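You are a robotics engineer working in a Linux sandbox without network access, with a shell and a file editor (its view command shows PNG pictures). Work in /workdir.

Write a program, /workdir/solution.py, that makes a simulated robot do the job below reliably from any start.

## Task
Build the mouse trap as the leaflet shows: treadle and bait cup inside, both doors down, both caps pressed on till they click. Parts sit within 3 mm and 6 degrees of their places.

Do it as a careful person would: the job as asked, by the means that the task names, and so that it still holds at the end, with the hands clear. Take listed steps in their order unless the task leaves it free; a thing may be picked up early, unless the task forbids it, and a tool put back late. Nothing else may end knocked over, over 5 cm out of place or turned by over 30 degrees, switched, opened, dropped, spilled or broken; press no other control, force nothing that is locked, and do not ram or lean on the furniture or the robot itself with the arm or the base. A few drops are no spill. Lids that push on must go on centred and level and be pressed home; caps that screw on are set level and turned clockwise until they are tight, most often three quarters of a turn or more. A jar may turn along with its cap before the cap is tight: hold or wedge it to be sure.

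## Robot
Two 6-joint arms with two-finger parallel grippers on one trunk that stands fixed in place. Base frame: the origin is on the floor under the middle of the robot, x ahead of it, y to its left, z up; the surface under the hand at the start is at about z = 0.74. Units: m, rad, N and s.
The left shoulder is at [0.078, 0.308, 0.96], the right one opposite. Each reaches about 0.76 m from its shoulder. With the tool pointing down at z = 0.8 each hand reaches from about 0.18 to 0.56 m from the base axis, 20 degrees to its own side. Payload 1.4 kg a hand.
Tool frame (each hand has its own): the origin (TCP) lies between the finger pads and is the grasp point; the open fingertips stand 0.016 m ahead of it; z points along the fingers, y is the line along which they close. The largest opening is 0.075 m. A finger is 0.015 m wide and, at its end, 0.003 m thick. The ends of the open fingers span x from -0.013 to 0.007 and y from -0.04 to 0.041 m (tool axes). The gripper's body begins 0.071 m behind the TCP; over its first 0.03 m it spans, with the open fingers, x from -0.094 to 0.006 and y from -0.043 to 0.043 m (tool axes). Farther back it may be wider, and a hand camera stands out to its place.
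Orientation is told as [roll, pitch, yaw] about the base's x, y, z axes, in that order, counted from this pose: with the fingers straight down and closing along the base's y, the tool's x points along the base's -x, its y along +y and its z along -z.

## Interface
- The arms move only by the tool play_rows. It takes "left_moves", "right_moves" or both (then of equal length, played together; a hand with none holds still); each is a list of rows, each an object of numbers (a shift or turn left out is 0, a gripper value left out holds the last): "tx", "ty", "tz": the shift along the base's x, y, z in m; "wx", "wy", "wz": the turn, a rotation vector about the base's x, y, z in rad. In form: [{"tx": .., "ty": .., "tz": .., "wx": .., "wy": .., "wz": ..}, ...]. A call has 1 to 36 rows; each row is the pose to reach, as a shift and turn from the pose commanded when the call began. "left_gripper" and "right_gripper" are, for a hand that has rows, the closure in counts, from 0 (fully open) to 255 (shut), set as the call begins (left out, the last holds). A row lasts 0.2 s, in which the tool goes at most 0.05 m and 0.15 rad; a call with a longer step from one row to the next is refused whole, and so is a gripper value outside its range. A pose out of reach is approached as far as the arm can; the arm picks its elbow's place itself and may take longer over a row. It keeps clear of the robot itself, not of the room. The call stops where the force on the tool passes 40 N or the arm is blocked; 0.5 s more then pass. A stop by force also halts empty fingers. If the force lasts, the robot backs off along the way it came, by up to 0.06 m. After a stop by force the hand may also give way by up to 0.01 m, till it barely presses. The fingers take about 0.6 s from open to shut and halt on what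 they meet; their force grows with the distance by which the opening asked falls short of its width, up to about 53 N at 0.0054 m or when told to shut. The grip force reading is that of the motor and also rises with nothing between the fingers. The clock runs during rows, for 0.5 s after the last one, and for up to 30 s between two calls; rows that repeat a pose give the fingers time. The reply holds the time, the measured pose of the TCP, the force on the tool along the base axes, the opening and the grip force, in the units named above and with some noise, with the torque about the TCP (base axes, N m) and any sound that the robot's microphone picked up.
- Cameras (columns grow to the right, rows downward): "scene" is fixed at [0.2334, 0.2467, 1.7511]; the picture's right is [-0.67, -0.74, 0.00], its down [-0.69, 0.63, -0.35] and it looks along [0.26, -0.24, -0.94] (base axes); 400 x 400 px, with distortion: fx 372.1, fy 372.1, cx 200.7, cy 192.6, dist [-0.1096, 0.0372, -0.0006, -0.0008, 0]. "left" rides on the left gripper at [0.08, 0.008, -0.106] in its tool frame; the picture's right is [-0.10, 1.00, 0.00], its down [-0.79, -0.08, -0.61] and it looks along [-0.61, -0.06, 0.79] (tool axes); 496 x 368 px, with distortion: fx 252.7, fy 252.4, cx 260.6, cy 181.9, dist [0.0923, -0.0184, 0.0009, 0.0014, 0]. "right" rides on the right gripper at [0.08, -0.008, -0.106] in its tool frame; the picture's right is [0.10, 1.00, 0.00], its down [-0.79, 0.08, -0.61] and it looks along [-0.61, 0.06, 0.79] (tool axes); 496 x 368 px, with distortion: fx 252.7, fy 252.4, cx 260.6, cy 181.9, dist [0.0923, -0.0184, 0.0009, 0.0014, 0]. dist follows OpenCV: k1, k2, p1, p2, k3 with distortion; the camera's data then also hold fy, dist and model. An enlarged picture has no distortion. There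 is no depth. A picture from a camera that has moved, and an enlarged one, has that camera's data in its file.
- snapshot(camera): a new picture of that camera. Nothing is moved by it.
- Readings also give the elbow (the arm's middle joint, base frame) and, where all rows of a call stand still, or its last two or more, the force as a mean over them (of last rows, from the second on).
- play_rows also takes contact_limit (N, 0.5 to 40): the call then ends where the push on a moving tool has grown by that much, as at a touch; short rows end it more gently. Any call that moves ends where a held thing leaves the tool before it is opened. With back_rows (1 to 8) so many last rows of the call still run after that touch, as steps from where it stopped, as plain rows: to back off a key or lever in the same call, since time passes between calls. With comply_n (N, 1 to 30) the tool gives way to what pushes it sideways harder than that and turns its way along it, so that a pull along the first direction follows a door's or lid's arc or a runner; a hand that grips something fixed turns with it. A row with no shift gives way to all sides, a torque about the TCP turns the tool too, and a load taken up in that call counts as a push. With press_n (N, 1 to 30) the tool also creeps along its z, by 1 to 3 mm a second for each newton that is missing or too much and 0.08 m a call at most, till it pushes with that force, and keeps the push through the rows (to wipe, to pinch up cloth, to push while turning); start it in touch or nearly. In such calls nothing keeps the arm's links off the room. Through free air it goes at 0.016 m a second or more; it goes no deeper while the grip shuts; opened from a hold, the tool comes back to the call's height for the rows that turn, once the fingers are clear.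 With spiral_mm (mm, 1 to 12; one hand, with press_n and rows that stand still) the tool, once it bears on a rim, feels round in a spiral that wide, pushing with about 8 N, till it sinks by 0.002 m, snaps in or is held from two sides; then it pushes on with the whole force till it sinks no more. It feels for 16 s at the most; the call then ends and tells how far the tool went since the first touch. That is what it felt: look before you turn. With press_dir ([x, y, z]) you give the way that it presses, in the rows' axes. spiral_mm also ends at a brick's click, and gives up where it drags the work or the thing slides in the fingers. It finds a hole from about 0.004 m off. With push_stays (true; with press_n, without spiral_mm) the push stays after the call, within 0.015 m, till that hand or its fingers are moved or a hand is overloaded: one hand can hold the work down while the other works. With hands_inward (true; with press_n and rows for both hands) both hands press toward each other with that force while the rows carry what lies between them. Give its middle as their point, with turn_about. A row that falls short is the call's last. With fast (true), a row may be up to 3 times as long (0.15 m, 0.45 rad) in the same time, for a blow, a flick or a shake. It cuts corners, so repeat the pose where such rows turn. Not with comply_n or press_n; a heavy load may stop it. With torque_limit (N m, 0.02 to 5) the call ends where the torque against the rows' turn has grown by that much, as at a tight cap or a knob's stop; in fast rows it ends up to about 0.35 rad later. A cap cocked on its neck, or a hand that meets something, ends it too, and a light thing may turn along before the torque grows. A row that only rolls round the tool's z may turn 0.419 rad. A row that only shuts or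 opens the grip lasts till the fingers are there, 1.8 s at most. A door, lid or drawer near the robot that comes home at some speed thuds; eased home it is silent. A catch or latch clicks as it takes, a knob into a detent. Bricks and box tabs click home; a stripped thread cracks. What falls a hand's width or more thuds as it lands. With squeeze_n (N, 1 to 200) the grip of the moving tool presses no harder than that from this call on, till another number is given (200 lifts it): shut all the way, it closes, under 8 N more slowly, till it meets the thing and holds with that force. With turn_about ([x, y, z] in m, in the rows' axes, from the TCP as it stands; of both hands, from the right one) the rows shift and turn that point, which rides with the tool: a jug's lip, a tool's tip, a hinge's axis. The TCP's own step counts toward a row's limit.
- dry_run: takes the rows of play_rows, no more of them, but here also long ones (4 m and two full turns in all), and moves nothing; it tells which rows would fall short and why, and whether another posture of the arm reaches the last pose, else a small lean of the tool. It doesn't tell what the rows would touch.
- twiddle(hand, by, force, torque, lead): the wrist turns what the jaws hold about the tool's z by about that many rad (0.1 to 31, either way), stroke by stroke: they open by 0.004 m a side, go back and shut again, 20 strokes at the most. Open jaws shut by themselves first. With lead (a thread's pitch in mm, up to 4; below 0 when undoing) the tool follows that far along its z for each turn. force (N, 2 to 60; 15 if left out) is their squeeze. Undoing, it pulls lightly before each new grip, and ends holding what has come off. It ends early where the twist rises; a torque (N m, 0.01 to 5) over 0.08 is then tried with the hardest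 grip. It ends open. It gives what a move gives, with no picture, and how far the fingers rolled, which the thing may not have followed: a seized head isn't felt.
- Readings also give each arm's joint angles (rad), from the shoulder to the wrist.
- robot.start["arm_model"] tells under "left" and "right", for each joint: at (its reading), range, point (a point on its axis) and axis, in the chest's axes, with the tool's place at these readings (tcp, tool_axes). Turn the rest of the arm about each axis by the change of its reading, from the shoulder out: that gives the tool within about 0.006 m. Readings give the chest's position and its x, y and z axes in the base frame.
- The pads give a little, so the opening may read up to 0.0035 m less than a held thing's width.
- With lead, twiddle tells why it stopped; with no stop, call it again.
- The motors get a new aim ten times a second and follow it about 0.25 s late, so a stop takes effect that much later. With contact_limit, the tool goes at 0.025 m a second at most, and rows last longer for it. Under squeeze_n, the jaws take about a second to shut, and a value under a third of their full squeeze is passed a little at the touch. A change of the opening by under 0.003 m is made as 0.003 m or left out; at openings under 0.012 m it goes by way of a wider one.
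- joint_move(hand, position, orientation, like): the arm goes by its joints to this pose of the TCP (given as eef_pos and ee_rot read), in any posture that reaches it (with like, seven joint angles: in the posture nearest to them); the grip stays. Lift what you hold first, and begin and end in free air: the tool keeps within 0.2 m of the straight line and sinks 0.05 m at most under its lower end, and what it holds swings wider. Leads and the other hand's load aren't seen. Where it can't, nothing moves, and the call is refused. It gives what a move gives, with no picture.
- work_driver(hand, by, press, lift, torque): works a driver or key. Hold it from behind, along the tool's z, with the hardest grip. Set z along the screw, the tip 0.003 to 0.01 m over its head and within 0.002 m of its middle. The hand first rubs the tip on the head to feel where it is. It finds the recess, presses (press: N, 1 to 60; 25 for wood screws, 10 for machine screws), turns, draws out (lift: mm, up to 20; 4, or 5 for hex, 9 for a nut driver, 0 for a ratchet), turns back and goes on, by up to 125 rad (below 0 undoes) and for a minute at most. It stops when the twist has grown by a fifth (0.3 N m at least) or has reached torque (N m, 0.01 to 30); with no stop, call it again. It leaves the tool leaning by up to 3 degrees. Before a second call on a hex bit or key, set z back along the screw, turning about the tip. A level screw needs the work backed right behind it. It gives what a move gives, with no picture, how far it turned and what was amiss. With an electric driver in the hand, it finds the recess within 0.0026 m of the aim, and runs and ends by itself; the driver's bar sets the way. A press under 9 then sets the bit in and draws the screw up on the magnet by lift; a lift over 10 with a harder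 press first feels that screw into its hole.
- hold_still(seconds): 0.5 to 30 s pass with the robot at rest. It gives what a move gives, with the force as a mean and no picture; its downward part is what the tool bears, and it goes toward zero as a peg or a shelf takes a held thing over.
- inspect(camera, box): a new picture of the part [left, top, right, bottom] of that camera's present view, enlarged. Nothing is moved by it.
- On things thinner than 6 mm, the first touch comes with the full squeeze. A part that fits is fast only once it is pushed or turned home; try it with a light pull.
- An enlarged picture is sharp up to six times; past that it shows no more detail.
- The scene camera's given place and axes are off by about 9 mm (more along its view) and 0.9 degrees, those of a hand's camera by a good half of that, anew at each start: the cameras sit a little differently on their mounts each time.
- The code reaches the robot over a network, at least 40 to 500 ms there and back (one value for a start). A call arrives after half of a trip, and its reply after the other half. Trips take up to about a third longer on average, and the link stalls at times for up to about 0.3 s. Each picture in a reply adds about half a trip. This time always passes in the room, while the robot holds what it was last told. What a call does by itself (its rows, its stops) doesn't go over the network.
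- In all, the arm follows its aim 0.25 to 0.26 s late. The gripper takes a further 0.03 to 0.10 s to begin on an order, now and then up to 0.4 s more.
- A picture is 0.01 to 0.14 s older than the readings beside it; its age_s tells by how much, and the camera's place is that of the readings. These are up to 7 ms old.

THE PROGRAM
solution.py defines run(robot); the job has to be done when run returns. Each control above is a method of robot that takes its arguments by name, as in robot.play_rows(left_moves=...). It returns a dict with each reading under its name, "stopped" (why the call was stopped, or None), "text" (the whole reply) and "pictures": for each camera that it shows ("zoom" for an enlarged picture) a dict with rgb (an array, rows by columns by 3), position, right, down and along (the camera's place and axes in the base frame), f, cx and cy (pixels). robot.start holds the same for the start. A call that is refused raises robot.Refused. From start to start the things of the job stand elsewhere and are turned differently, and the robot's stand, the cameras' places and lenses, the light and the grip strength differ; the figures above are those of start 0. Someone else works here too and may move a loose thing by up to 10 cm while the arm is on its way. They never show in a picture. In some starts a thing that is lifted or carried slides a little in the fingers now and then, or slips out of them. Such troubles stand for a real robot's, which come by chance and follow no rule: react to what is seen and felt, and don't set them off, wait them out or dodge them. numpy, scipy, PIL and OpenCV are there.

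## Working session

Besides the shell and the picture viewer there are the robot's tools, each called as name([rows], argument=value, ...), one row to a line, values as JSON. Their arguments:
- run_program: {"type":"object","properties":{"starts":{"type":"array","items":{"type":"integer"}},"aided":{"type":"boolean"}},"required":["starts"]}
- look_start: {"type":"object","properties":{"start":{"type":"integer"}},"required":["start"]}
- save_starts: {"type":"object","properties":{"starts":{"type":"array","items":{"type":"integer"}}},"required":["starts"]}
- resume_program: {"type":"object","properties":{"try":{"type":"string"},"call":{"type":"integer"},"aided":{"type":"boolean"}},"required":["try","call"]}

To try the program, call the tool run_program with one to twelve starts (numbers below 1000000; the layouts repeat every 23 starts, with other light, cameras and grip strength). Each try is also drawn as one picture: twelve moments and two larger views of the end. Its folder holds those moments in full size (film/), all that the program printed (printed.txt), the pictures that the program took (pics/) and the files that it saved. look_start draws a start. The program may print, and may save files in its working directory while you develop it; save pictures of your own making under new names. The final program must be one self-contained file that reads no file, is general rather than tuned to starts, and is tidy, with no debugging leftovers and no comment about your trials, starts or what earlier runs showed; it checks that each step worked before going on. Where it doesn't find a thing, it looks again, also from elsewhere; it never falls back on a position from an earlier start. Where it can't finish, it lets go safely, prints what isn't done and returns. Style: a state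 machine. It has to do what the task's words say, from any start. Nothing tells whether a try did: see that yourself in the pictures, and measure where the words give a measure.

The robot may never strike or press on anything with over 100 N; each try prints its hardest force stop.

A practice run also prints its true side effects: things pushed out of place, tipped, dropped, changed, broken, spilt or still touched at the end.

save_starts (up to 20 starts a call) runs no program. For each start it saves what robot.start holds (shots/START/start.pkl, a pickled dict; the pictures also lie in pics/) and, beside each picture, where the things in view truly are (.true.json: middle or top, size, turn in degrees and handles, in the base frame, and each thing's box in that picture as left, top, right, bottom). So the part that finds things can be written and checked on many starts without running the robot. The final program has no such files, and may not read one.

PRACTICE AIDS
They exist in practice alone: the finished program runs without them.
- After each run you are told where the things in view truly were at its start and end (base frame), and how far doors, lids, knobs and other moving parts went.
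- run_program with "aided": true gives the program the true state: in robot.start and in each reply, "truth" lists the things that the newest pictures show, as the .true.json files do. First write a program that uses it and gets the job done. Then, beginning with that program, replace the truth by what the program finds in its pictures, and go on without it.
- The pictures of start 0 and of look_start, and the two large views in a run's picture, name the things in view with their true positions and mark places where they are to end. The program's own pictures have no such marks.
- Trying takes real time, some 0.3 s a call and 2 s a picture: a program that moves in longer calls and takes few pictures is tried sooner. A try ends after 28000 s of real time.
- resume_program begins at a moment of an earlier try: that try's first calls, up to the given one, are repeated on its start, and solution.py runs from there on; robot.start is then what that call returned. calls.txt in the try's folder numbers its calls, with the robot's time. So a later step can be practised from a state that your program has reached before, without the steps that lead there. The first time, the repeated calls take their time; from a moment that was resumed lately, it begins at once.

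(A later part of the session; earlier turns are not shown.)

```bash
cd /workdir; cat src/h_plan.py src/i_eyes.py
```

```text
# ---------------------------------------------------------------- planning

DETOUR = 2.5
DOOR_LYING = laid(DOOR.shape, turn(1, 86.8 * DEG) @ shift(z=-0.05))


def way_up(hand, tool, rise, height, slant):
    """Joint angles from a tool pose up by height, or None.

    Above rise the hand backs off by that share of its lean, and it may be drawn in to stay in reach.
    """
    inward, way = unit((arm_base(hand.name) - tool[:3, 3]) * [1, 1, 0]), []
    back = -slant * tool[:3, 2] * [1, 1, 0] / max(-tool[2, 2], 0.6)
    for dz in np.r_[np.linspace(0, rise, int(rise / 0.025) + 2), np.linspace(rise, height, 5)[1:]]:
        pulls = np.arange(0, 0.1 if dz > rise else 0.001, 0.005)
        q = inverse(hand.name, np.array([shift(*(pull * inward + (dz - rise) * (dz > rise) * back + dz * Z)) @ tool
                                         for pull in pulls]))
        if not hand.allows(q).any():
            return None
        way.append(q[np.argmax(hand.allows(q))])
    return way


def rise_at(kind, seat=None):
    """How far a thing has to go straight up to be well clear of where it stands."""
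    return seat.gate + 0.02 if seat else 0.04 if kind is DOOR else 0.025


def let_go(pick):
    """The attitude nearest to upright in which this grip can put a fallen thing on the table, with its tilt."""
    G, shape = pick.grip.G, pick.thing.shape
    axis = G[:3, 1] * np.sign(G[:3, 1] @ np.cross(Z, G[:3, 2]))
    for degrees in 0, 12, 24, 36, 50, 90, 105:
        attitude = laid(shape, exp6(np.r_[0, 0, 0, degrees * DEG * axis]))
        if (attitude @ G)[2, 2] < -0.3 and clears_table(gripper_shape(pick.grip.width + 20 * MM), attitude @ G):
            return degrees, attitude
    return np.inf, None


class Hold:
    """A hand holding a thing at pose T by a grip.

    opening is that of the fingers before or after. way leads up from there, straight for the first rise, and
    blockers are in it. Fingers that are hooked under the thing first have to go back to the tool pose clear.
    """

    def __init__(self, hand, thing, grip, T, seat, opening, rise, way, blockers, clear):
        self.hand, self.thing, self.grip, self.T, self.seat, self.clear = hand, thing, grip, T, seat, clear
        self.opening, self.rise, self.way, self.upper, self.blockers = opening, rise, way, way[-4:], blockers
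        self.cost, self.local = grip.cost + DETOUR * len(blockers), None


class Planner:
    """Chooses the next thing to move, as a pair of holds: where it is taken and where it is put."""

    def __init__(self, world, hands):
        self.world, self.hands = world, hands
        self.failed, self.board_moves = [], 0

    def strains(self, hand, kind, poses, grip, seat=None):
        """The strain of holding a thing at each pose, in each of its like turns."""
        tools = poses[..., None, :, :] @ kind.turns @ grip.G
        return np.maximum(hand.strain(tools), hand.strain(shift(z=rise_at(kind, seat)) @ tools))

    def hidden(self, hold):
        """The share of the held thing that the hand's camera does not see, just above its place."""
        thing, T = hold.thing, shift(z=hold.seat.gate - 0.004 if hold.seat else 0.004) @ hold.T
        points = apply(T, thing.shape.points[::len(thing.shape.points) // 20 + 1])
        camera, lens = T @ hold.grip.G @ hold.hand.mount(), hold.hand.lens
        eye, hidden = camera[:3, 3], ~lens.shows(lens.pixels(apply(inv(camera), points)), 10)
        for other in self.world.things:
            if other is not thing and other.kind is not RACK and np.linalg.norm(other.T[:2, 3] - T[:2, 3]) < 0.2:
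                hidden |= other.shape.hides(apply(inv(other.T), eye), apply(inv(other.T), points))
        return hidden.mean()

    def hold_at(self, hand, thing, grip, T, seat):
        """The hold on the thing at just this pose; None if it is out of reach or something fixed is in the way."""
        world, kind, tool, rise = self.world, thing.kind, T @ grip.G, rise_at(thing.kind, seat)
        least, clear = snug(thing.shape, grip, tuple(T[2, :3].round(2))), None
        if least > OPEN - 7 * MM and T[2, 2] > 0.9 and grip not in kind.grips:
            least, clear, rise = snug(thing.shape, grip, tuple(-grip.G[:3, 2])), shift(z=-0.03), rise + 0.03
        if least > OPEN - 7 * MM:
            return None
        if not seat and not kind.stands(T) and lowest(thing.shape, T) > TABLE_Z + 0.008:
            rise += 0.06 if kind in (DOOR, TUNNEL) else 0.02
        opening = np.clip(least + (19 if kind.stands(T) else 10) * MM, 13 * MM, OPEN)
        gripper, movable = gripper_shape(opening), set(world.of(*PARTS)) - set(world.of(DOOR))
        bodies = [(gripper, np.eye(4))] + [(gripper, clear)] * (clear is not None)
        height = max(rise + 0.01, SAFE_Z - min(lowest(gripper, tool), lowest(thing.shape, T)))
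        swung_to, margin = tool @ inv(grip.after.G), 0 if kind.stands(T) else -MM
        found = []
        for slant in (0.7, 0):
            way = way_up(hand, tool, rise, height, slant)
            if way is None:
                continue
            hit = {one for q in way for one in world.in_way(hand.name, q, bodies, [thing], margin)}
            hit |= {one for one in world.things if grip.after is not grip and one is not thing
                    and not apart(thing.shape, swung_to, one.shape, one.T, 2 * MM)}
            if hit <= movable:
                blockers = [one for one in world.things if one in hit]
                found.append(Hold(hand, thing, grip, T, seat, opening, rise, way, blockers, clear))
                found[-1].local = inv(world.board.T) @ T
                if not hit:
                    break
        return min(found, key=lambda hold: hold.cost, default=None)

    def hold(self, hand, thing, grip, T, seat=None):
        """The best hold with this hand and grip on the thing at pose T or a like one, or None."""
        strains, best = self.strains(hand, thing.kind, T, grip, seat), None
        for k in np.argsort(strains)[:12]:
            if strains[k] + grip.cost >= (best.cost - 0.1 if best else np.inf):
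                break
            hold = self.hold_at(hand, thing, grip, T @ thing.kind.turns[k], seat)
            if hold:
                gaps = [gap(one.T @ one.grip.G, hold.T @ grip.G) for one in self.failed if one.hand is hand]
                hold.cost += strains[k] + 3 * self.hidden(hold) + 1.5 * sum(d < 0.02 and a < 0.15 for d, a in gaps)
                best = hold if not best or hold.cost < best.cost else best
        return best

    def holds(self, thing, T, seat=None, slack=2.2, more=()):
        """The holds on the thing at pose T, by its own grips or more, that are within slack of the best, best first."""
        tries = [(self.strains(hand, thing.kind, T, grip, seat).min() + grip.cost, hand, grip)
                 for hand in self.hands for grip in [*thing.kind.grips, *more] if not seat or grip.after is grip]
        found, best = [], np.inf
        for least, hand, grip in sorted(tries, key=lambda one: one[0]):
            if least >= best + slack:
                break
            hold = self.hold(hand, thing, grip, T, seat)
            if hold:
                found, best = found + [hold], min(best, hold.cost)
        return sorted(found, key=lambda hold: hold.cost)

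    def viewpoints(self, hand, points, count, other):
        """Postures in which the hand's camera sees the points above the fingers, near by and unlike each other."""
        q = np.random.default_rng(0).uniform((-0.8, -0.6, 0.9, -0.3, 1.0, -1.6), (1.5, 1.2, 2.6, 1.4, 2.15, 1.6), (40000, 6))
        tools = forward(hand.name, q)
        cameras = tools @ hand.mount()
        C = (points - cameras[:, None, :3, 3]) @ cameras[:, :3, :3]
        uv = hand.lens.pixels(C)
        good = (hand.lens.shows(uv, 25).all(1) & (uv[..., 1].mean(1) < hand.lens.centre[1] - 25)
                & (tools[:, 2, 3] > SAFE_Z + 0.08) & (tools[:, 2, 2] < -0.6))
        q, distance, novelty = q[good], np.linalg.norm(C[good].mean(1), axis=1), np.full(good.sum(), 1.5)
        while count and np.isfinite(novelty).any():
            k = np.argmax(novelty - 3 * distance)
            novelty[k] = -np.inf
            if (not self.world.in_way(hand.name, q[k], BARE_HAND, margin=0.05)
                    and self.world.route(hand, q[k], other) is not None):
                yield q[k]
                count, novelty = count - 1, np.minimum(novelty, np.linalg.norm((q - q[k]) * [1.5, 1, 1, 1, 1.5, 0.6], axis=1))

    def spots(self, yaws):
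        """Poses on the floor under all of the table."""
        x, y, yaw = np.meshgrid(np.arange(0.2, 0.72, 0.025), np.arange(-0.6, 0.6, 0.025), yaws)
        poses = turn(2, yaw.ravel())
        poses[:, :2, 3] = np.c_[x.ravel(), y.ravel()]
        return poses[np.minimum(*self.world.table.inside(poses[:, :3, 3])) > 0.04]

    def set_down(self, picks, onward=(), reserved=(), attitude=None):
        """The best of the picks with a hold on a free spot from which one of the onward holds can follow.

        The thing is let go as it rests, or in the given attitude, from which it tips to rest. A door rests lying.
        """
        thing, best = picks[0].thing, (np.inf, None, None)
        kind, world, picks, onward = thing.kind, self.world, picks[:8], (onward or picks)[:8]
        rest = DOOR_LYING if kind is DOOR else shift(z=kind.rest)
        folds = kind.folds if attitude is None and kind is not DOOR else 1
        spots = self.spots(np.arange(0, 360 / folds, 30) * DEG)
        room = world.room(kind.shape, spots @ rest, [one for one in world.things + list(reserved) if one is not thing])
        spots, room = spots[room > 0.025], room[room > 0.025]
        crowd = 12 * np.maximum(0.11 - room, 0) + 1.5 * np.linalg.norm(spots[:, :2, 3] - thing.T[:2, 3], axis=1)
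        puts, rests = spots @ (rest if attitude is None else attitude), spots @ rest
        there, on = (np.array([hold.cost + self.strains(hold.hand, kind, poses, hold.grip.after).min(1)
                               + hold.grip.after.cost for hold in holds]) for holds, poses in ((picks, puts), (onward, rests)))
        estimates = crowd + there.min(0) + on.min(0)
        for n in np.argsort(estimates)[:200]:
            if estimates[n] >= best[0] - 0.2:
                break
            pick, last = picks[np.argmin(there[:, n])], onward[np.argmin(on[:, n])]
            place = self.hold(pick.hand, thing, pick.grip.after, puts[n])
            again = place and not place.blockers and self.hold(last.hand, thing, last.grip.after, rests[n])
            if again:
                best = min(best, (crowd[n] + pick.cost + place.cost + again.cost + last.cost, pick, place),
                           key=lambda option: option[0])
        return best

    def stand_up(self, picks, onward):
        """Like set_down, for a fallen thing: it is turned as far upright as one grip allows."""
        options = [(np.inf, None, None)]
        for (degrees, attitude), pick in sorted(zip(map(let_go, picks), picks), key=lambda one: one[0][0] / 8 + one[1].cost):
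            if np.isfinite(degrees) and sum(bool(option[1]) for option in options) < 2:
                cost, pick, place = self.set_down([pick], onward, (), attitude)
                options.append((cost + degrees / 8, pick, place))
        return min(options, key=lambda option: option[0])

    def cleared(self, pick, place, depth=2):
        """The move itself, or the one that first takes a loose thing out of its way."""
        for hold in (pick, place):
            if hold.blockers:
                space = Thing(Kind("hand", gripper_shape(hold.opening)), hold.T @ hold.grip.G)
                return self.aside(hold.blockers[0], [space], depth)
        return pick, place

    def aside(self, thing, reserved, depth=2):
        picks = self.holds(thing, thing.T)
        _, pick, place = self.set_down(picks, (), reserved) if picks and depth else (None, None, None)
        return pick and self.cleared(pick, place, depth - 1)

    def options(self, thing, seat):
        """Moves that bring a part to the seat, or nearer to it, each as cost, pick and place."""
        kind, T = thing.kind, self.world.board.T @ seat.T
        fallen = thing.T[2, 2] < 0.87
        more, slack = pinched(kind, thing.T) if fallen else [], np.inf if kind is DOOR or fallen else 2.2
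        picks = self.holds(thing, thing.T, None, slack, more)
        if not picks:
            return []
        if fallen and kind is not DOOR:
            places = self.holds(thing, T, seat)
            return [self.stand_up(picks, places)] if places else []
        places = self.holds(thing, T, seat, slack, more)
        options = [(pick.cost + place.cost, pick, place) for pick in picks for place in places
                   if pick.hand is place.hand and pick.grip.after is place.grip]
        if kind is DOOR and not options:
            picks = [pick for pick in picks if abs(pick.grip.G[1, 1]) > 0.9 and (DOOR_LYING @ pick.grip.G)[2, 2] ** 2 > 0.4]
            places = [place for grip in pinched(kind, DOOR_LYING) for hand in self.hands
                      if (place := self.hold(hand, thing, grip, T, seat))]
            places.sort(key=lambda place: place.cost)
        if picks and places and all(option[0] > DETOUR + 0.5 and kind is not DOOR for option in options):
            cost, pick, place = self.set_down(picks, places)
            options.append((cost + DETOUR, pick, place))
        return options

    def part_move(self, seat):
        """The next move towards filling this seat; None if there is none."""
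        options = [option for thing in self.world.of(seat.kind) for option in self.options(thing, seat) if option[1]]
        moves = (self.cleared(pick, place) for _, pick, place in sorted(options, key=lambda option: option[0])[:4])
        return next(filter(None, moves), None)

    def reroute(self, pick, seat):
        """Where a thing can go from the fingers as it now sits in them: into the seat, if given, or onto the table."""
        hand, thing, held = pick.hand, pick.thing, copy(pick)
        held.grip = Grip(inv(hand.hold), pick.grip.width)
        T = seat and self.world.board.T @ seat.T
        place = seat and self.hold(hand, thing, held.grip, T, seat)
        if place and not place.blockers:
            return place
        if thing.kind is DOOR:
            return self.hold(hand, thing, held.grip, pick.T) or self.set_down([held])[2]
        return self.stand_up([held], self.holds(thing, T, seat) if seat else [pick])[2]

    def board_costs(self, poses):
        """An estimate of how awkward the rest of the work is with the board at each of these poses."""
        total = np.zeros(len(poses))
        for seat in self.world.open_seats():
            kind, best = seat.kind, np.full(len(poses), 12.0)
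            if kind not in (GUIDE, TUNNEL, DOOR, HANDLE):
                continue
            starts = np.array([thing.T for thing in self.world.of(kind)])
            for hand in self.hands:
                for grip in kind.grips:
                    if grip.after is grip and grip.cost < 1.15:
                        pick = self.strains(hand, kind, starts, grip).min(1).mean() + grip.cost
                        pick = pick if kind is DOOR else min(pick, DETOUR + 1)
                        place = self.strains(hand, kind, poses @ seat.T, grip, seat).min(1) + grip.cost
                        best = np.minimum(best, pick + 1.5 * place)
            total += best
        return total

    def board_move(self, worth):
        """A move that brings the board to a place that is better by more than worth, or makes room there."""
        world, board = self.world, self.world.board
        now = self.board_costs(board.T[None])[0] - worth
        if now < 0 or self.board_moves > 2:
            return None
        spots = self.spots(yaw_of(board.T) + np.arange(-90, 91, 15) * DEG) @ shift(z=BOARD.rest)
        spots = spots[np.hypot(spots[:, 0, 3], spots[:, 1, 3]) < 0.58]
        spots = spots[world.room(board.shape, spots, world.of(FRAME, RACK, LEAFLET)) > 0.02]
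        costs = (self.board_costs(spots) + 3 * np.linalg.norm(spots[:, :2, 3] - board.T[:2, 3], axis=1)
                 + np.array([abs(yaw_of(inv(board.T) @ T)) for T in spots]))
        spots, costs, loose = spots[costs < now], costs[costs < now], world.of(*PARTS)
        room = np.array([world.room(board.shape, spots, [thing]) for thing in loose])
        costs += np.where(room < 0.014, DETOUR, 15 * np.maximum(0.035 - room, 0)).sum(0)
        picks = self.holds(board, board.T, None, 1.2) if (costs < now).any() else []
        for n in np.argsort(costs)[:40 if picks else 0]:
            if costs[n] >= now:
                break
            usable = [(pick.cost + self.strains(pick.hand, BOARD, spots[n], pick.grip)[0], pick)
                      for pick in picks]
            for cost, pick in sorted(usable, key=lambda option: option[0])[:3]:
                place = self.hold(pick.hand, board, pick.grip, spots[n])
                if place:
                    crowding = [thing for thing, distance in zip(loose, room[:, n]) if distance < 0.014]
                    move = self.aside(crowding[0], [Thing(BOARD, spots[n])]) if crowding else self.cleared(pick, place)
                    if move:
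                        return move
        return None

    def next_move(self):
        return (not self.world.built and self.board_move(DETOUR) or self.part_move(self.world.open_seats()[0])
                or self.world.of(TUNNEL) and self.board_move(0.5) or None)


# ---------------------------------------------------------------- looking

def best_of(matches):
    return max(matches, key=lambda match: match.quality * min(1, match.count / 12))


def track(views, shape, T, prior, screens, reach, widths=FINE):
    """The better of the fits from the expected pose and from the likeliest place within reach of it."""
    view = views[0]
    offset, _ = slide(view, shape, T, min(reach * view.f / max(apply(T, shape.middle)[2], 0.1), 150), screens,
                      2.0 if widths is FINE else 3.0)
    starts = [T] + [swung(view, shape, T, offset)] * bool(np.linalg.norm(offset) > 2)
    return best_of([fit(views, shape, start, prior, screens, widths, T) for start in starts])


def track_part(view, kind, T, prior, screens, reach):
    """Tracks a loose part, and makes sure that the fit is not one that only looks alike."""
    if kind is TUNNEL:
        return Weave(view, kind.shape, T, screens).fit(T, prior, screens)
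    match = track([view], kind.shape, T, prior, screens, reach)
    if kind is TREADLE and (other := fit([view], kind.shape, match.T @ HALF_TURN, prior, screens)).quality > match.quality + 0.03:
        return other
    return match


class Eyes:
    """Keeps the world and the calibration in step with what the cameras show."""

    def __init__(self, robot, world, hands, calibration):
        self.robot, self.world, self.hands, self.calibration = robot, world, hands, calibration

    def sharp_view(self, camera):
        """All that a camera shows, enlarged, and the plain picture of it."""
        whole = self.robot.snapshot(camera=camera)["pictures"][camera]
        size = np.tile(whole["rgb"].shape[1::-1], 2)
        boxes = [(size * [x, y, x + 6, y + 6] // 16).tolist() for y in (0, 5, 10) for x in (0, 5, 10)]
        return stitched(whole, [self.robot.inspect(camera=camera, box=box)["pictures"]["zoom"] for box in boxes]), whole

    def scene_view(self):
        (view, whole), camera = self.sharp_view("scene"), self.calibration.scene()
        self.world.table.take_in(View(whole), camera)
        view.blind |= silhouette(view, FRAME.shape.corners[:1], inv(camera))
        for hand in self.hands:
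            blind_arm(view, camera, hand.name, hand.joints())
        return view, camera

    def hand_view(self, hand, sharp=False):
        view = self.sharp_view(hand.name)[0] if sharp else hand.picture()
        fingers = silhouette(view, gripper_shape(hand.width, False).corners, inv(hand.mount()))
        view.blind |= cv2.dilate(fingers, np.ones((11, 11)))
        return view, hand.camera()

    def screens(self, hand, *skip):
        """All that may hide something from the hand's camera."""
        back = inv(hand.camera())
        if hand.load:
            hand.load.T = hand.tool() @ hand.hold
        return [(gripper_shape(hand.width, False), inv(hand.mount()), MM)] + [
            (thing.shape, back @ thing.T, 0.5 * MM) for thing in self.world.things[1:] if thing not in skip]

    def find_leaflet(self, view, camera):
        world = self.world
        T = Sight(view, camera, world.table).search(LEAFLET)
        if T is not None:
            world.things = [thing for thing in world.things if thing.kind is not LEAFLET]
            world.add(LEAFLET, T)

    def find_board(self, view, camera):
        """Finds the board, with all that is built on it, in a view of the scene camera; tells whether it is found."""
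        world, calibration, board = self.world, self.calibration, self.world.board
        kind = Kind("board", board.shape if board else BOARD.shape, 1, BOARD.look, rest=BOARD_TOP)
        T = Sight(view, camera, world.table, world.of(LEAFLET)).search(kind)
        if T is None:
            return False
        if board:
            T = min((T, T @ HALF_TURN), key=lambda T: gap(T, board.T)[1])
        if not board or gap(T, board.T)[0] > 8 * MM or gap(T, board.T)[1] > 4 * DEG:
            calibration.set_board(BOARD.levelled(T), 0.05)
            expected = calibration.expect(lambda: inv(calibration.scene()) @ calibration.board())
            calibration.absorb(expected, fit([view], kind.shape, expected[0], np.linalg.inv(expected[2])))
            world.board = board or world.add(BOARD, T)
            world.board.T = calibration.board()
        return True

    def settle_flip(self, hand):
        """Makes sure from near by which end of the bare board is which."""
        board = self.world.board
        view, T = hand.picture(apply(board.T, board.shape.hull), 20), inv(hand.camera()) @ board.T
        same, flipped = (fit([view], board.shape, T @ R, belief(2, 1), self.screens(hand, board)) for R in (np.eye(4), HALF_TURN))
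        if flipped.quality > same.quality + 0.03:
            board.T = board.T @ HALF_TURN
            self.calibration.set_board(board.T, 3 * MM)

    def audit(self, view, camera, things):
        """Forgets those of the things in whose place the bare table shows."""
        sight = Sight(view, camera, self.world.table, self.world.of(LEAFLET, BOARD))
        for thing in things:
            if sight.bare(thing):
                self.world.forget(thing)

    def take_stock(self, view, camera):
        """Searches a view for the parts that are missing."""
        world = self.world
        sight = Sight(view, camera, world.table, world.of(LEAFLET, BOARD, *PARTS) + world.ghosts)
        for kind in PARTS:
            while kind in world.missing() and (T := sight.search(kind)) is not None:
                sight.cover(kind.shape, world.add(kind, kind.levelled(T)).T)
            for rack in world.of(RACK) if kind is DOOR else ():
                sight.cover(rack.shape, rack.T)

    def close_sight(self, hand, kind):
        """A sharp sight for finding a fallen part, which may lie on the board, next to its like."""
        world = self.world
        self.measure_board(hand, [hand.picture()])
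        twins = [Thing(kind, world.board.T @ T) for seat, T in world.built.items() if seat.kind is kind]
        return Sight(*self.hand_view(hand, True), world.table, world.of(LEAFLET, *PARTS) + twins, [world.board])

    def measure_fingers(self, hand, reach):
        """Learns from the fingers in the picture how the camera sits on the hand."""
        shape = finger_outline(hand.width)
        view = hand.picture(apply(hand.tool(), shape.points), 30)
        expected = T, _, S = self.calibration.expect(lambda: inv(hand.mount()))
        start = glided(view, shape, T, slide(view, shape, T, reach)[0], Z)
        match = fit([view], shape, start, np.linalg.inv(S), (), (8, 5, 3, 2, 1.2, 1) if reach > 5 else (3, 2, 1.2, 1), T)
        if match.quality > 0.3:
            self.calibration.absorb(expected, match)

    def expect_board(self, hand):
        return self.calibration.expect(lambda: inv(hand.camera()) @ self.calibration.board(), hand.name)

    def measure_board(self, hand, views, reach=0.01, learn=True):
        """The board's pose as the hand sees it, or None. Without learn the arm may be bent by a push."""
        board, screens = self.world.board, self.screens(hand, self.world.board)
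        expected = T, _, S = self.expect_board(hand)
        slack = carried(inv(T) @ inv(hand.mount()))
        slack = 0 if learn else slack @ np.linalg.inv(belief(3, 0.7)) @ slack.T
        match = track(views, board.shape, T, np.linalg.inv(S + slack), screens, reach, FINE if reach < 0.02 else COARSE)
        if match.quality < GOOD_FIT or match.count < 30:
            return None
        seen = hand.camera() @ match.T
        if learn:
            surprise = log6(inv(T) @ match.T)
            if surprise @ np.linalg.solve(S, surprise) > 40:
                self.calibration.loosen_board(np.linalg.norm(surprise[:3]) + MM)
                expected = self.expect_board(hand)
                match = fit(views, board.shape, match.T, np.linalg.inv(expected[2]), screens, mean=T)
            self.calibration.absorb(expected, match)
            board.T = self.calibration.board()
            seen = hand.camera() @ match.T
        return seen

    def measure_loose(self, hand, thing, reach=6 * MM):
        """The pose of a loose thing as the hand sees it from near by, or None."""
        kind, view = thing.kind, hand.picture(apply(thing.T, thing.shape.hull), 25)
        if kind is BOARD:
            return self.measure_board(hand, [view])
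        camera = hand.camera()
        match = track_part(view, kind, inv(camera) @ thing.T, loose(kind, thing.T, 4, 4), self.screens(hand, thing), reach)
        if match.quality < GOOD_FIT:
            return None
        self.world.move(thing, (kind.levelled if kind.stands(thing.T) else kind.at_rest)(camera @ match.T))
        return camera @ match.T

    def find_again(self, hand, thing):
        """Looks for a part in and round the place where it was last seen; tells whether it is found."""
        world, kind = self.world, thing.kind
        if not kind.stands(thing.T):
            return self.measure_loose(hand, thing, 12 * MM) is not None
        view, camera = self.hand_view(hand)
        screens, back = self.screens(hand, thing, thing.stand), inv(camera)
        known = [one for one in world.of(LEAFLET, BOARD, *PARTS) if one is not thing]
        places = [thing.T, Sight(view, camera, world.table, known).search(kind)]
        matches = [track_part(view, kind, back @ T, loose(kind, kind.levelled(T), 5, 5), screens, 8 * MM)
                   for T in places if T is not None]
        matches[0].quality += 0.05
        match = best_of(matches)
        self.audit(view, camera, [one for one in self.near(thing.T) if one is not thing])
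        if match.quality < GOOD_FIT:
            return False
        world.move(thing, kind.like(kind.levelled(camera @ match.T), thing.T))
        return self.measure_loose(hand, thing) is not None or gap(thing.T, places[0])[0] > 0.02

    def near(self, T):
        return [one for one in self.world.of(*PARTS) if np.linalg.norm(one.T[:2, 3] - T[:2, 3]) < 0.16]

    def measure_held(self, hand):
        """Measures how the thing sits in the fingers, and whether it has slid in them; returns the picture."""
        thing, mount = hand.load, hand.mount()
        view = hand.picture(apply(hand.tool() @ hand.hold, thing.shape.hull), 40)
        screens, (mean, prior) = self.screens(hand, thing), hand.held
        widths = FINE[2:] if thing.quality else FINE
        match = fit([view], thing.shape, inv(mount) @ hand.hold, prior, screens, widths, inv(mount) @ mean)
        if match.quality < max(GOOD_FIT + 0.1, (thing.quality or 0.72) - 0.06):
            wide = in_fingers(hand.hold, 6, 12)
            slips = [PAD @ exp6([x * MM, 0, z * MM, 0, angle * DEG, 0]) @ inv(PAD) @ hand.hold
                     for x, z in ((0, 0), (0, 4), (0, 8), (4, 2), (-4, 2)) for angle in (0, -7, 7, -16, 16, -28, 28)]
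            other = best_of([fit([view], thing.shape, inv(mount) @ T, wide, screens, (8, 5, 3, 1.5, 1)) for T in slips])
            if other.quality > max(GOOD_FIT, match.quality + 0.1):
                match = other
                hand.trust(mount @ match.T, 1.2, 1.5)
        if match.quality > 0.3:
            hand.hold = mount @ match.T
            if not thing.quality:
                hand.trust(hand.hold, 0.5, 0.4)
        thing.quality = match.quality
        return view

    def sees_seated(self, hand, seat, local):
        """Whether the hand's camera shows that a part sits in the seat, turned as in pose local."""
        board, kind, rest = self.world.board, seat.kind, self.world.assembly(seat)
        views = [hand.picture(apply(board.T @ local, kind.shape.hull), 40), hand.picture()]
        before, board.shape = board.shape, joined([(rest, np.eye(4)), (kind.shape, local)])
        seen, board.shape = self.measure_board(hand, views), before
        if seen is None:
            return False
        T, prior = inv(hand.camera()) @ seen, belief(1.5, (1, 1, 0.5 if kind.round else 2))
        match = track(views[:1], kind.shape, T @ local, prior, self.screens(hand, board) + [(rest, T, 0)], 5 * MM)
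        return match.quality > GOOD_FIT and seat.takes(inv(T) @ match.T)
```

```bash
cd /workdir; cat src/j_job.py
```

```text
# ---------------------------------------------------------------- the state machine

MOST_TROUBLES, MOST_PLANS, MOST_SEARCHES = 14, 60, 3
# Where a part is tried, in mm away from the camera and aside, each time that it has caught on something.
PROBES = [(0, 0), (0, 0), (1.2, 0), (-1.2, 0), (0, 0), (0, 1), (0, -1), (2.4, 0), (-2.4, 0), (0, 0)]
PRESSES, FIRM = (3, 7, 11, 15, 21, 28), 11
HEADINGS = {"left": (0, 0.5, 1.0), "right": (0, 0.5)}


def resting(heading):
    return np.r_[heading, REST[1:]]


def square(middle, dx, dy):
    """The corners of a patch of the table."""
    return np.array([(middle[0] + x, middle[1] + y, TABLE_Z) for x in (-dx, dx) for y in (-dy, dy)])


def offset(shape, A, B):
    """How far the lower corners of a shape lie apart at two poses: sideways at most, and in height on average."""
    foot = shape.hull[shape.hull[:, 2] < shape.low[2] + 3 * MM]
    if np.ptp(foot, axis=0).max() < 0.03:
        foot = foot.mean(0, keepdims=True)
    d = apply(A, foot) - apply(B, foot)
    return np.linalg.norm(d[:, :2], axis=1).max(), d[:, 2].mean()


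class Job:
    """Each state is a method that returns the next state. A state that cannot go on raises Trouble.

    pick and place are the holds of the present move, and busy is the one of them that is being worked on.
    """

    def __init__(self, robot):
        self.robot, self.world = robot, World()
        self.calibration = Calibration(View(robot.start["pictures"]["scene"]).T)
        self.hands = [Hand(robot, name, self.calibration) for name in SIDE]
        self.eyes = Eyes(robot, self.world, self.hands, self.calibration)
        self.planner = Planner(self.world, self.hands)
        self.pick = self.place = self.busy = self.goal = None
        self.troubles = self.jams = self.plans = self.reroutes = self.searches = 0
        self.calibrated, self.pressed = False, set()

    def run(self):
        state = self.locate
        while state:
            try:
                state = state()
            except (Trouble, self.robot.Refused) as trouble:
                print(f"{state.__name__}: {trouble}")
                self.troubles += 1
                state = self.recover if self.troubles <= MOST_TROUBLES else self.give_up

    # ------------------------------------------------------------ moves that several states share

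    def other(self, hand):
        return self.hands[hand is self.hands[0]]

    def travel(self, hand, goal):
        way = self.world.route(hand, goal, self.other(hand))
        if way is None:
            raise Trouble("there is no clear way")
        hand.travel(way, 0.025 if hand.load else 0.04)

    def back_off(self, hand):
        """Takes the hand, with what it holds, up above all that stands on the table."""
        height = SAFE_Z + 0.02 - min(lowest(shape, hand.tool() @ at) for shape, at in hand.bodies())
        if height > 0.005:
            hand.relax()
            ways = (way_up(hand, hand.tool(), share * height, height, 0) for share in (0.9, 0.6, 0.3, 0.1))
            drawn_in = hand.joints() + 0.4 * (resting(0) - hand.joints()) * [0, 1, 1, 1, 0, 0]
            hand.travel(next(filter(None, ways), [drawn_in]), 0.008)

    def park(self, hand, heading=None):
        """Draws the arm in, turned to that heading or else as far outward as the walls allow."""
        for heading in (-0.7, -0.35, 0) if heading is None else (heading,):
            if not self.world.board or not self.world.in_way(hand.name, resting(heading), BARE_HAND, margin=0.04):
                break
        if np.abs(hand.joints() - resting(heading)).max() < 0.12:
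            return
        if self.world.board:
            self.travel(hand, resting(heading))
        else:
            hand.travel([resting(heading)], 0.04)

    def scene_views(self):
        """Views of the scene camera, the arms standing each time where they hide least of what is not yet seen."""
        eye = self.calibration.scene()[:3, 3]
        x, y = np.mgrid[0.2:0.72:0.03, -0.5:0.55:0.03].reshape(2, -1)
        rays = unit(np.c_[x, y, np.full(len(x), TABLE_Z)] - eye)
        for _ in range(3):
            unseen = np.zeros(len(rays), bool)
            for hand in sorted(self.hands, key=lambda hand: -np.abs(hand.joints() - REST)[1:].sum()):
                centres = balls(hand.name, np.array([resting(heading) for heading in HEADINGS[hand.name]]))
                hidden = (np.linalg.norm(np.cross(centres[:, :, None] - eye, rays), axis=-1) < RADII[:, None] + 0.03).any(1)
                best = np.argmin(hidden.sum(1))
                self.park(hand, HEADINGS[hand.name][best])
                unseen |= hidden[best]
            yield self.eyes.scene_view()
            rays = rays[unseen]

    def lookouts(self, hand, points, count):
        """Takes the hand to postures from which its camera sees these points, and yields it at each."""
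        self.park(self.other(hand))
        for q in self.planner.viewpoints(hand, points, count, self.other(hand)):
            self.travel(hand, q)
            yield hand

    def nearest_first(self, point):
        return sorted(self.hands, key=lambda hand: np.linalg.norm(arm_base(hand.name) - point))

    def board_lookouts(self, count):
        board = self.world.board
        for hand in self.nearest_first(board.T[:3, 3]):
            yield from self.lookouts(hand, apply(board.T, board.shape.corners[0]), count)

    def hand_views(self):
        """Views of the hands' cameras over all of the table."""
        for hand in self.hands:
            for x, y in (0.35, 0.12), (0.6, 0.12), (0.55, 0.4), (0.28, 0.45):
                for _ in self.lookouts(hand, square((x, y * SIDE[hand.name]), 0.1, 0.15), 1):
                    yield self.eyes.hand_view(hand)

    def hunting_grounds(self, lost):
        """Where a lost part may be: where it was last, and where the scene camera shows its colour."""
        world, kind = self.world, lost.kind
        grounds = [] if lost.T is None else [apply(lost.T, lost.shape.middle)]
        yield from grounds
        for view, camera in self.scene_views():
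            sight = Sight(view, camera, world.table, world.of(LEAFLET, BOARD, *PARTS))
            for place, _ in sight.spots(kind, sight.evidence(kind, kind.look.gloss / 2))[:2]:
                if all(np.linalg.norm((place - other)[:2]) > 0.06 for other in grounds):
                    grounds.append(place)
                    yield place

    def unconfirmed(self, seats):
        """Those of the filled seats whose parts the hands' cameras do not show in them."""
        lookouts = self.board_lookouts(2)
        while seats and (hand := next(lookouts, None)):
            seats = [seat for seat in seats if not self.eyes.sees_seated(hand, seat, self.world.built[seat])]
        return seats

    def astray(self):
        """Whether the load has slid in the fingers, or its seat has moved, too far for the planned way."""
        place = self.place
        slid, turned = gap(PAD, place.hand.hold @ place.grip.G @ PAD)
        moved, swung = gap(self.world.board.T @ place.local, place.T) if place.seat else (0, 0)
        return slid > 5 * MM or turned > 6 * DEG or moved > 12 * MM or swung > 8 * DEG

    def sight_goal(self, free=True):
        """Measures the held thing and the board, and from them where the thing has to go."""
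        hand = self.place.hand
        seen = self.eyes.measure_board(hand, [hand.picture(), self.eyes.measure_held(hand)], learn=free)
        if seen is None:
            raise Trouble("the board is not seen")
        if free and hand.load.quality < 0.3:
            raise Trouble(f"the {hand.load.kind.name} is not seen in the fingers")
        hand.reckon(seen @ self.place.local @ inv(self.goal), free)
        self.goal = seen @ self.place.local

    def off_goal(self):
        hand = self.place.hand
        return offset(hand.load.shape, hand.tool() @ hand.hold, self.goal)

    # ------------------------------------------------------------ getting to know the table

    def locate(self):
        self.world.forget(self.world.board or Thing(BOARD, None))
        self.world.board = None
        for view, camera in self.scene_views():
            self.eyes.find_leaflet(view, camera)
            if (self.world.board or self.eyes.find_board(view, camera)) and self.world.of(LEAFLET):
                return self.calibrate
        raise Trouble("the board or the leaflet is not found")

    def calibrate(self):
        board = self.world.board
        for hand in self.hands:
            self.park(self.other(hand))
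            for k, width in enumerate((OPEN, 0.05, 0.025)):
                hand.grip(width)
                self.eyes.measure_fingers(hand, 3 if k else 50)
            good = 0
            for _ in self.lookouts(hand, apply(board.T, board.shape.corners[0]), 9):
                view = hand.picture(apply(board.T, board.shape.hull), 20 if good > 1 else 60)
                good += self.eyes.measure_board(hand, [view], 0.1) is not None
                if good == 5:
                    break
            if good < 3:
                raise Trouble("the hand's camera does not find the board")
            self.eyes.settle_flip(hand)
        self.calibrated = True
        self.world.table.start_anew()
        view, camera = next(self.scene_views())
        self.eyes.find_leaflet(view, camera)
        self.eyes.take_stock(view, camera)
        return self.survey

    def survey(self):
        """Looks for the missing parts, standing on the table. Those that are not found may have fallen."""
        for views in self.scene_views(), self.hand_views():
            while self.world.missing() and (lookout := next(views, None)):
                self.eyes.take_stock(*lookout)
        if self.world.missing():
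            self.world.ghosts, self.world.lost = [], [Thing(kind, None) for kind in self.world.missing()]
        return self.plan

    def hunt(self):
        """Looks for a part that may have fallen."""
        world = self.world
        lost = world.lost.pop(0)
        kind, seats = lost.kind, [seat for seat in world.open_seats() if seat.kind is lost.kind]
        for ground in self.hunting_grounds(lost):
            for hand in self.nearest_first(ground):
                sights = [self.eyes.close_sight(hand, kind) for _ in self.lookouts(hand, square(ground, 0.07, 0.07), 3)]
                sights = [sight for sight in sights if sight.wood is not None]
                likely = [world.board.T @ seat.T @ R for seat in seats for R in kind.turns[:2]]
                T = Hunt(kind, sights, world.of(LEAFLET, BOARD, *PARTS)).search(ground, likely) if len(sights) > 1 else None
                if T is not None:
                    local = inv(world.board.T) @ T
                    seat = next((seat for seat in seats if seat.takes(local)), None)
                    if seat and (kind is not CAP or seat in self.pressed):
                        world.build_in(seat, local)
                    else:
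                        world.add(kind, kind.at_rest(T))
                    return self.plan
        self.searches += 1
        if self.searches == MOST_SEARCHES:
            print(f"The {kind.name} is nowhere to be seen.")
            return self.give_up
        return self.plan

    def find_board(self):
        """After a trouble: makes sure where the board and the loose parts are."""
        loads = [hand.load for hand in self.hands if hand.load]
        if self.world.board in loads:
            return self.reroute
        for view, camera in self.scene_views():
            if self.eyes.find_board(view, camera):
                break
        self.eyes.audit(view, camera, [thing for thing in self.world.of(*PARTS) if thing not in loads])
        self.calibration.loosen_board(3 * MM)
        if loads:
            return self.reroute
        if not any(self.eyes.measure_board(hand, [hand.picture()], 0.05) is not None for hand in self.board_lookouts(2)):
            raise Trouble("the board is not seen")
        return self.verify

    def verify(self):
        """Looks over the parts that are built in, as long as the tunnel does not shut them in."""
        if not any(seat.kind is TUNNEL for seat in self.world.built):
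            for seat in self.unconfirmed(list(self.world.built)):
                self.world.reopen(seat)
        return self.plan

    # ------------------------------------------------------------ moving one thing

    def plan(self):
        if not self.world.open_seats():
            return self.review
        if self.world.lost:
            return self.hunt
        if self.world.missing():
            return self.survey
        self.plans += 1
        move = self.plans < MOST_PLANS and self.planner.next_move()
        if not move:
            print(f"There is no way to fetch the {self.world.open_seats()[0].kind.name}.")
            return self.give_up
        self.pick, self.place = move
        return self.approach

    def approach(self):
        pick, hand, thing = self.pick, self.pick.hand, self.pick.thing
        self.busy, self.reroutes = pick, 0
        self.world.move(thing, pick.T)
        self.park(self.other(hand))
        hand.grip(pick.opening)
        self.travel(hand, pick.way[-1])
        if thing is self.world.board:
            if self.eyes.measure_board(hand, [hand.picture()], 0.1) is None:
                return self.find_board
        elif not self.eyes.find_again(hand, thing):
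            self.world.miss(thing)
            return self.plan
        distance, angle = gap(thing.T, pick.T)
        if distance > 8 * MM or angle > 10 * DEG or self.world.missing():
            return self.plan
        return self.grasp

    def grasp(self):
        pick, hand, thing = self.pick, self.pick.hand, self.pick.thing
        above, goal, via = shift(z=pick.rise), thing.T @ pick.grip.G, pick.upper[::-1]
        for _ in range(4):
            hand.settle(above @ goal, via)
            seen, via = self.eyes.measure_loose(hand, thing), []
            if seen is None or gap(thing.T, pick.T)[0] > 12 * MM or gap(thing.T, pick.T)[1] > 15 * DEG:
                return self.withdraw
            hand.reckon(seen @ pick.grip.G @ inv(goal))
            goal = seen @ pick.grip.G
            if gap(hand.tool(), above @ goal)[0] < 2 * MM:
                break
        if hand.descend(goal) > 3 * MM:
            raise Trouble(f"the fingers do not get down to the {thing.kind.name}")
        hand.grip(0, thing.kind.squeeze)
        if not max(pick.grip.width - 4.5 * MM, pick.grip.width / 3) < hand.width < pick.grip.width + 4 * MM:
            hand.grip(pick.opening)
            raise Trouble(f"the fingers do not hold the {thing.kind.name} as they should")
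        slip = log6(inv(hand.tool() @ PAD) @ goal @ PAD) * [1, 0, 1, 0, 1, 0]
        hand.take(thing, PAD @ exp6(slip) @ inv(PAD) @ inv(pick.grip.after.G))
        self.busy, self.jams = self.place, 0
        if thing.kind is CAP and self.place.seat and gap(thing.T, self.place.T)[0] < 7 * MM:
            self.goal = thing.kind.like(self.place.T, thing.T)
            self.place.local = inv(self.world.board.T) @ self.goal
            return self.press
        return self.lift

    def withdraw(self):
        self.planner.failed.append(self.pick)
        self.pick.hand.travel(self.pick.upper, 0.02)
        return self.plan

    def lift(self):
        pick, hand = self.pick, self.pick.hand
        hand.rise(pick.rise, pick.upper)
        self.eyes.measure_held(hand)
        return self.carry

    def reroute(self):
        """Plans anew for the thing in the fingers. If that has happened often, the thing is put down."""
        pick, seat = self.pick, self.place.seat
        self.back_off(pick.hand)
        self.eyes.measure_held(pick.hand)
        self.reroutes += 1
        place = self.reroutes < 6 and self.planner.reroute(pick, seat if self.reroutes < 3 else None)
        if not place:
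            print(f"There is no place for the {pick.thing.kind.name}.")
            return self.give_up
        self.busy = self.place = place
        self.jams = 0
        return self.carry

    def carry(self):
        place, hand = self.place, self.place.hand
        if not self.astray():
            self.travel(hand, place.way[-1])
            if place.seat and self.eyes.measure_board(hand, [hand.picture()], 0.1) is None:
                raise Trouble("the board is not seen")
            self.eyes.measure_held(hand)
        if self.astray():
            return self.reroute
        if not place.seat:
            return self.set_down
        self.goal = self.world.board.T @ place.local
        hand.settle(shift(z=place.rise - 0.005) @ self.goal @ inv(hand.hold), place.upper[::-1])
        self.sight_goal()
        return self.line_up

    def set_down(self):
        place, hand = self.place, self.place.hand
        hand.settle(shift(z=place.rise) @ place.T @ inv(hand.hold), place.upper[::-1])
        hand.reckon(np.eye(4))
        self.eyes.measure_held(hand)
        if self.astray():
            return self.reroute
        hand.descend(shift(z=-12 * MM) @ place.T @ inv(hand.hold))
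        return self.release

    def line_up(self):
        place, hand = self.place, self.place.hand
        for _ in range(5):
            if self.astray():
                return self.reroute
            hand.settle(shift(z=place.seat.gate) @ self.goal @ inv(hand.hold))
            self.sight_goal()
            if hand.looks >= 3 and self.off_goal()[0] < 1.5 * MM:
                break
        return self.insert

    def insert(self):
        place, hand = self.place, self.place.hand
        away = unit((self.goal - hand.camera())[:3, 3] * [1, 1, 0])
        farther, aside = np.array(PROBES[self.jams]) * MM
        down = (2 if place.seat.kind is CAP else -3) * MM
        hand.descend(shift(*(farther * away + aside * np.cross(Z, away) + down * Z)) @ self.goal @ inv(hand.hold))
        self.sight_goal(free=False)
        height = self.off_goal()[1]
        if place.seat.kind is CAP and height < 7 * MM:
            return self.press
        if height < 2.5 * MM:
            return self.release
        return self.unjam

    def unjam(self):
        place, hand = self.place, self.place.hand
        self.jams += 1
        if self.jams == len(PROBES):
            raise Trouble(f"the {place.seat.kind.name} does not go into its place")
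        hand.relax()
        hand.rise((self.goal @ inv(hand.hold) - hand.aimed())[2, 3] + place.seat.gate + 3 * MM)
        hand.trust(hand.hold, 0.6, 0.5)
        self.calibration.loosen_board(MM)
        return self.line_up

    def press(self):
        """Pushes a cap on, harder and harder, till it clicks."""
        hand = self.place.hand
        for force in PRESSES:
            if not hand.press(self.goal @ inv(hand.hold), force) or "snap" in hand.heard and force >= FIRM:
                break
        hand.relax()
        if "snap" not in hand.heard:
            self.sight_goal(free=False)
            if self.off_goal()[1] > 1.2 * MM:
                return self.unjam
        self.pressed.add(self.place.seat)
        return self.release

    def release(self):
        place, hand, thing, world = self.place, self.place.hand, self.place.thing, self.world
        hand.relax()
        thing.T, hand.load, self.busy = hand.tool() @ hand.hold, None, None
        standing = thing.kind.stands(place.T) and thing.T[2, 2] > 0.95
        if standing:
            thing.T = thing.kind.levelled(thing.T)
        if thing is world.board:
            self.planner.board_moves += 1
            self.calibration.set_board(BOARD.levelled(thing.T), 4 * MM)
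        elif not standing or thing.kind is DOOR:
            world.lose(thing)
        hand.grip(place.opening)
        if place.clear is not None:
            hand.glide(hand.aimed() @ place.clear)
        if place.seat:
            hand.rise(0.03)
            return self.check
        hand.rise(place.rise, place.upper)
        if thing is world.board:
            if self.eyes.measure_board(hand, [hand.picture()], 0.03) is None:
                return self.find_board
            return self.verify
        if thing in world.things and not self.eyes.find_again(hand, thing):
            world.lose(thing)
        return self.plan

    def check(self):
        place, hand, world = self.place, self.place.hand, self.world
        self.calibration.loosen_board(0.3 * MM)
        seated = self.eyes.sees_seated(hand, place.seat, place.local)
        if seated:
            world.lost.remove(place.thing)
            world.build_in(place.seat, place.local)
        hand.rise(place.rise - 0.03, place.upper)
        if not seated:
            raise Trouble(f"the {place.seat.kind.name} is not seen in its place")
        return self.verify if [seat.kind for seat in world.open_seats()[:1]] == [TUNNEL] else self.plan

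    # ------------------------------------------------------------ troubles and ending

    def recover(self):
        for hand in self.hands:
            if hand.dropped():
                thing, hand.load, self.busy = hand.load, None, None
                thing.T = hand.tool() @ hand.hold
                if thing is self.world.board:
                    thing.T = BOARD.levelled(thing.T)
                    self.calibration.set_board(thing.T, 0.02)
                else:
                    self.world.lose(thing)
            self.back_off(hand)
        if self.busy:
            self.planner.failed.append(self.busy)
            self.busy = None
        return self.find_board if self.calibrated else self.locate

    def review(self):
        amiss = self.unconfirmed([seat for seat in self.world.built if seat.kind not in (TREADLE, CUP)])
        for hand in self.hands:
            with suppress(Trouble, self.robot.Refused):
                self.park(hand)
        print("Not seen in place at the last look: " + ", ".join(seat.kind.name for seat in amiss) if amiss
              else "The trap is built.")

    def give_up(self):
        """Puts down what is held, takes the hands away and tells what is left to do."""
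        for hand in self.hands:
            if hand.load and not hand.dropped():
                with suppress(Trouble, self.robot.Refused):
                    self.back_off(hand)
                    place = self.planner.reroute(self.pick, None) or self.pick
                    self.travel(hand, place.way[-1])
                    hand.settle(shift(z=place.rise) @ place.T @ place.grip.G, place.upper[::-1])
                with suppress(Trouble, self.robot.Refused):
                    hand.descend(shift(z=-0.012) @ laid(hand.load.shape, hand.tool() @ hand.hold) @ inv(hand.hold))
            with suppress(Trouble, self.robot.Refused):
                opening, hand.load = hand.width + 0.015 * bool(hand.load), None
                hand.relax()
                hand.grip(opening)
                self.back_off(hand)
        print("Not built in:", ", ".join(seat.kind.name for seat in self.world.open_seats()) or "nothing")


def run(robot):
    Job(robot).run()
```

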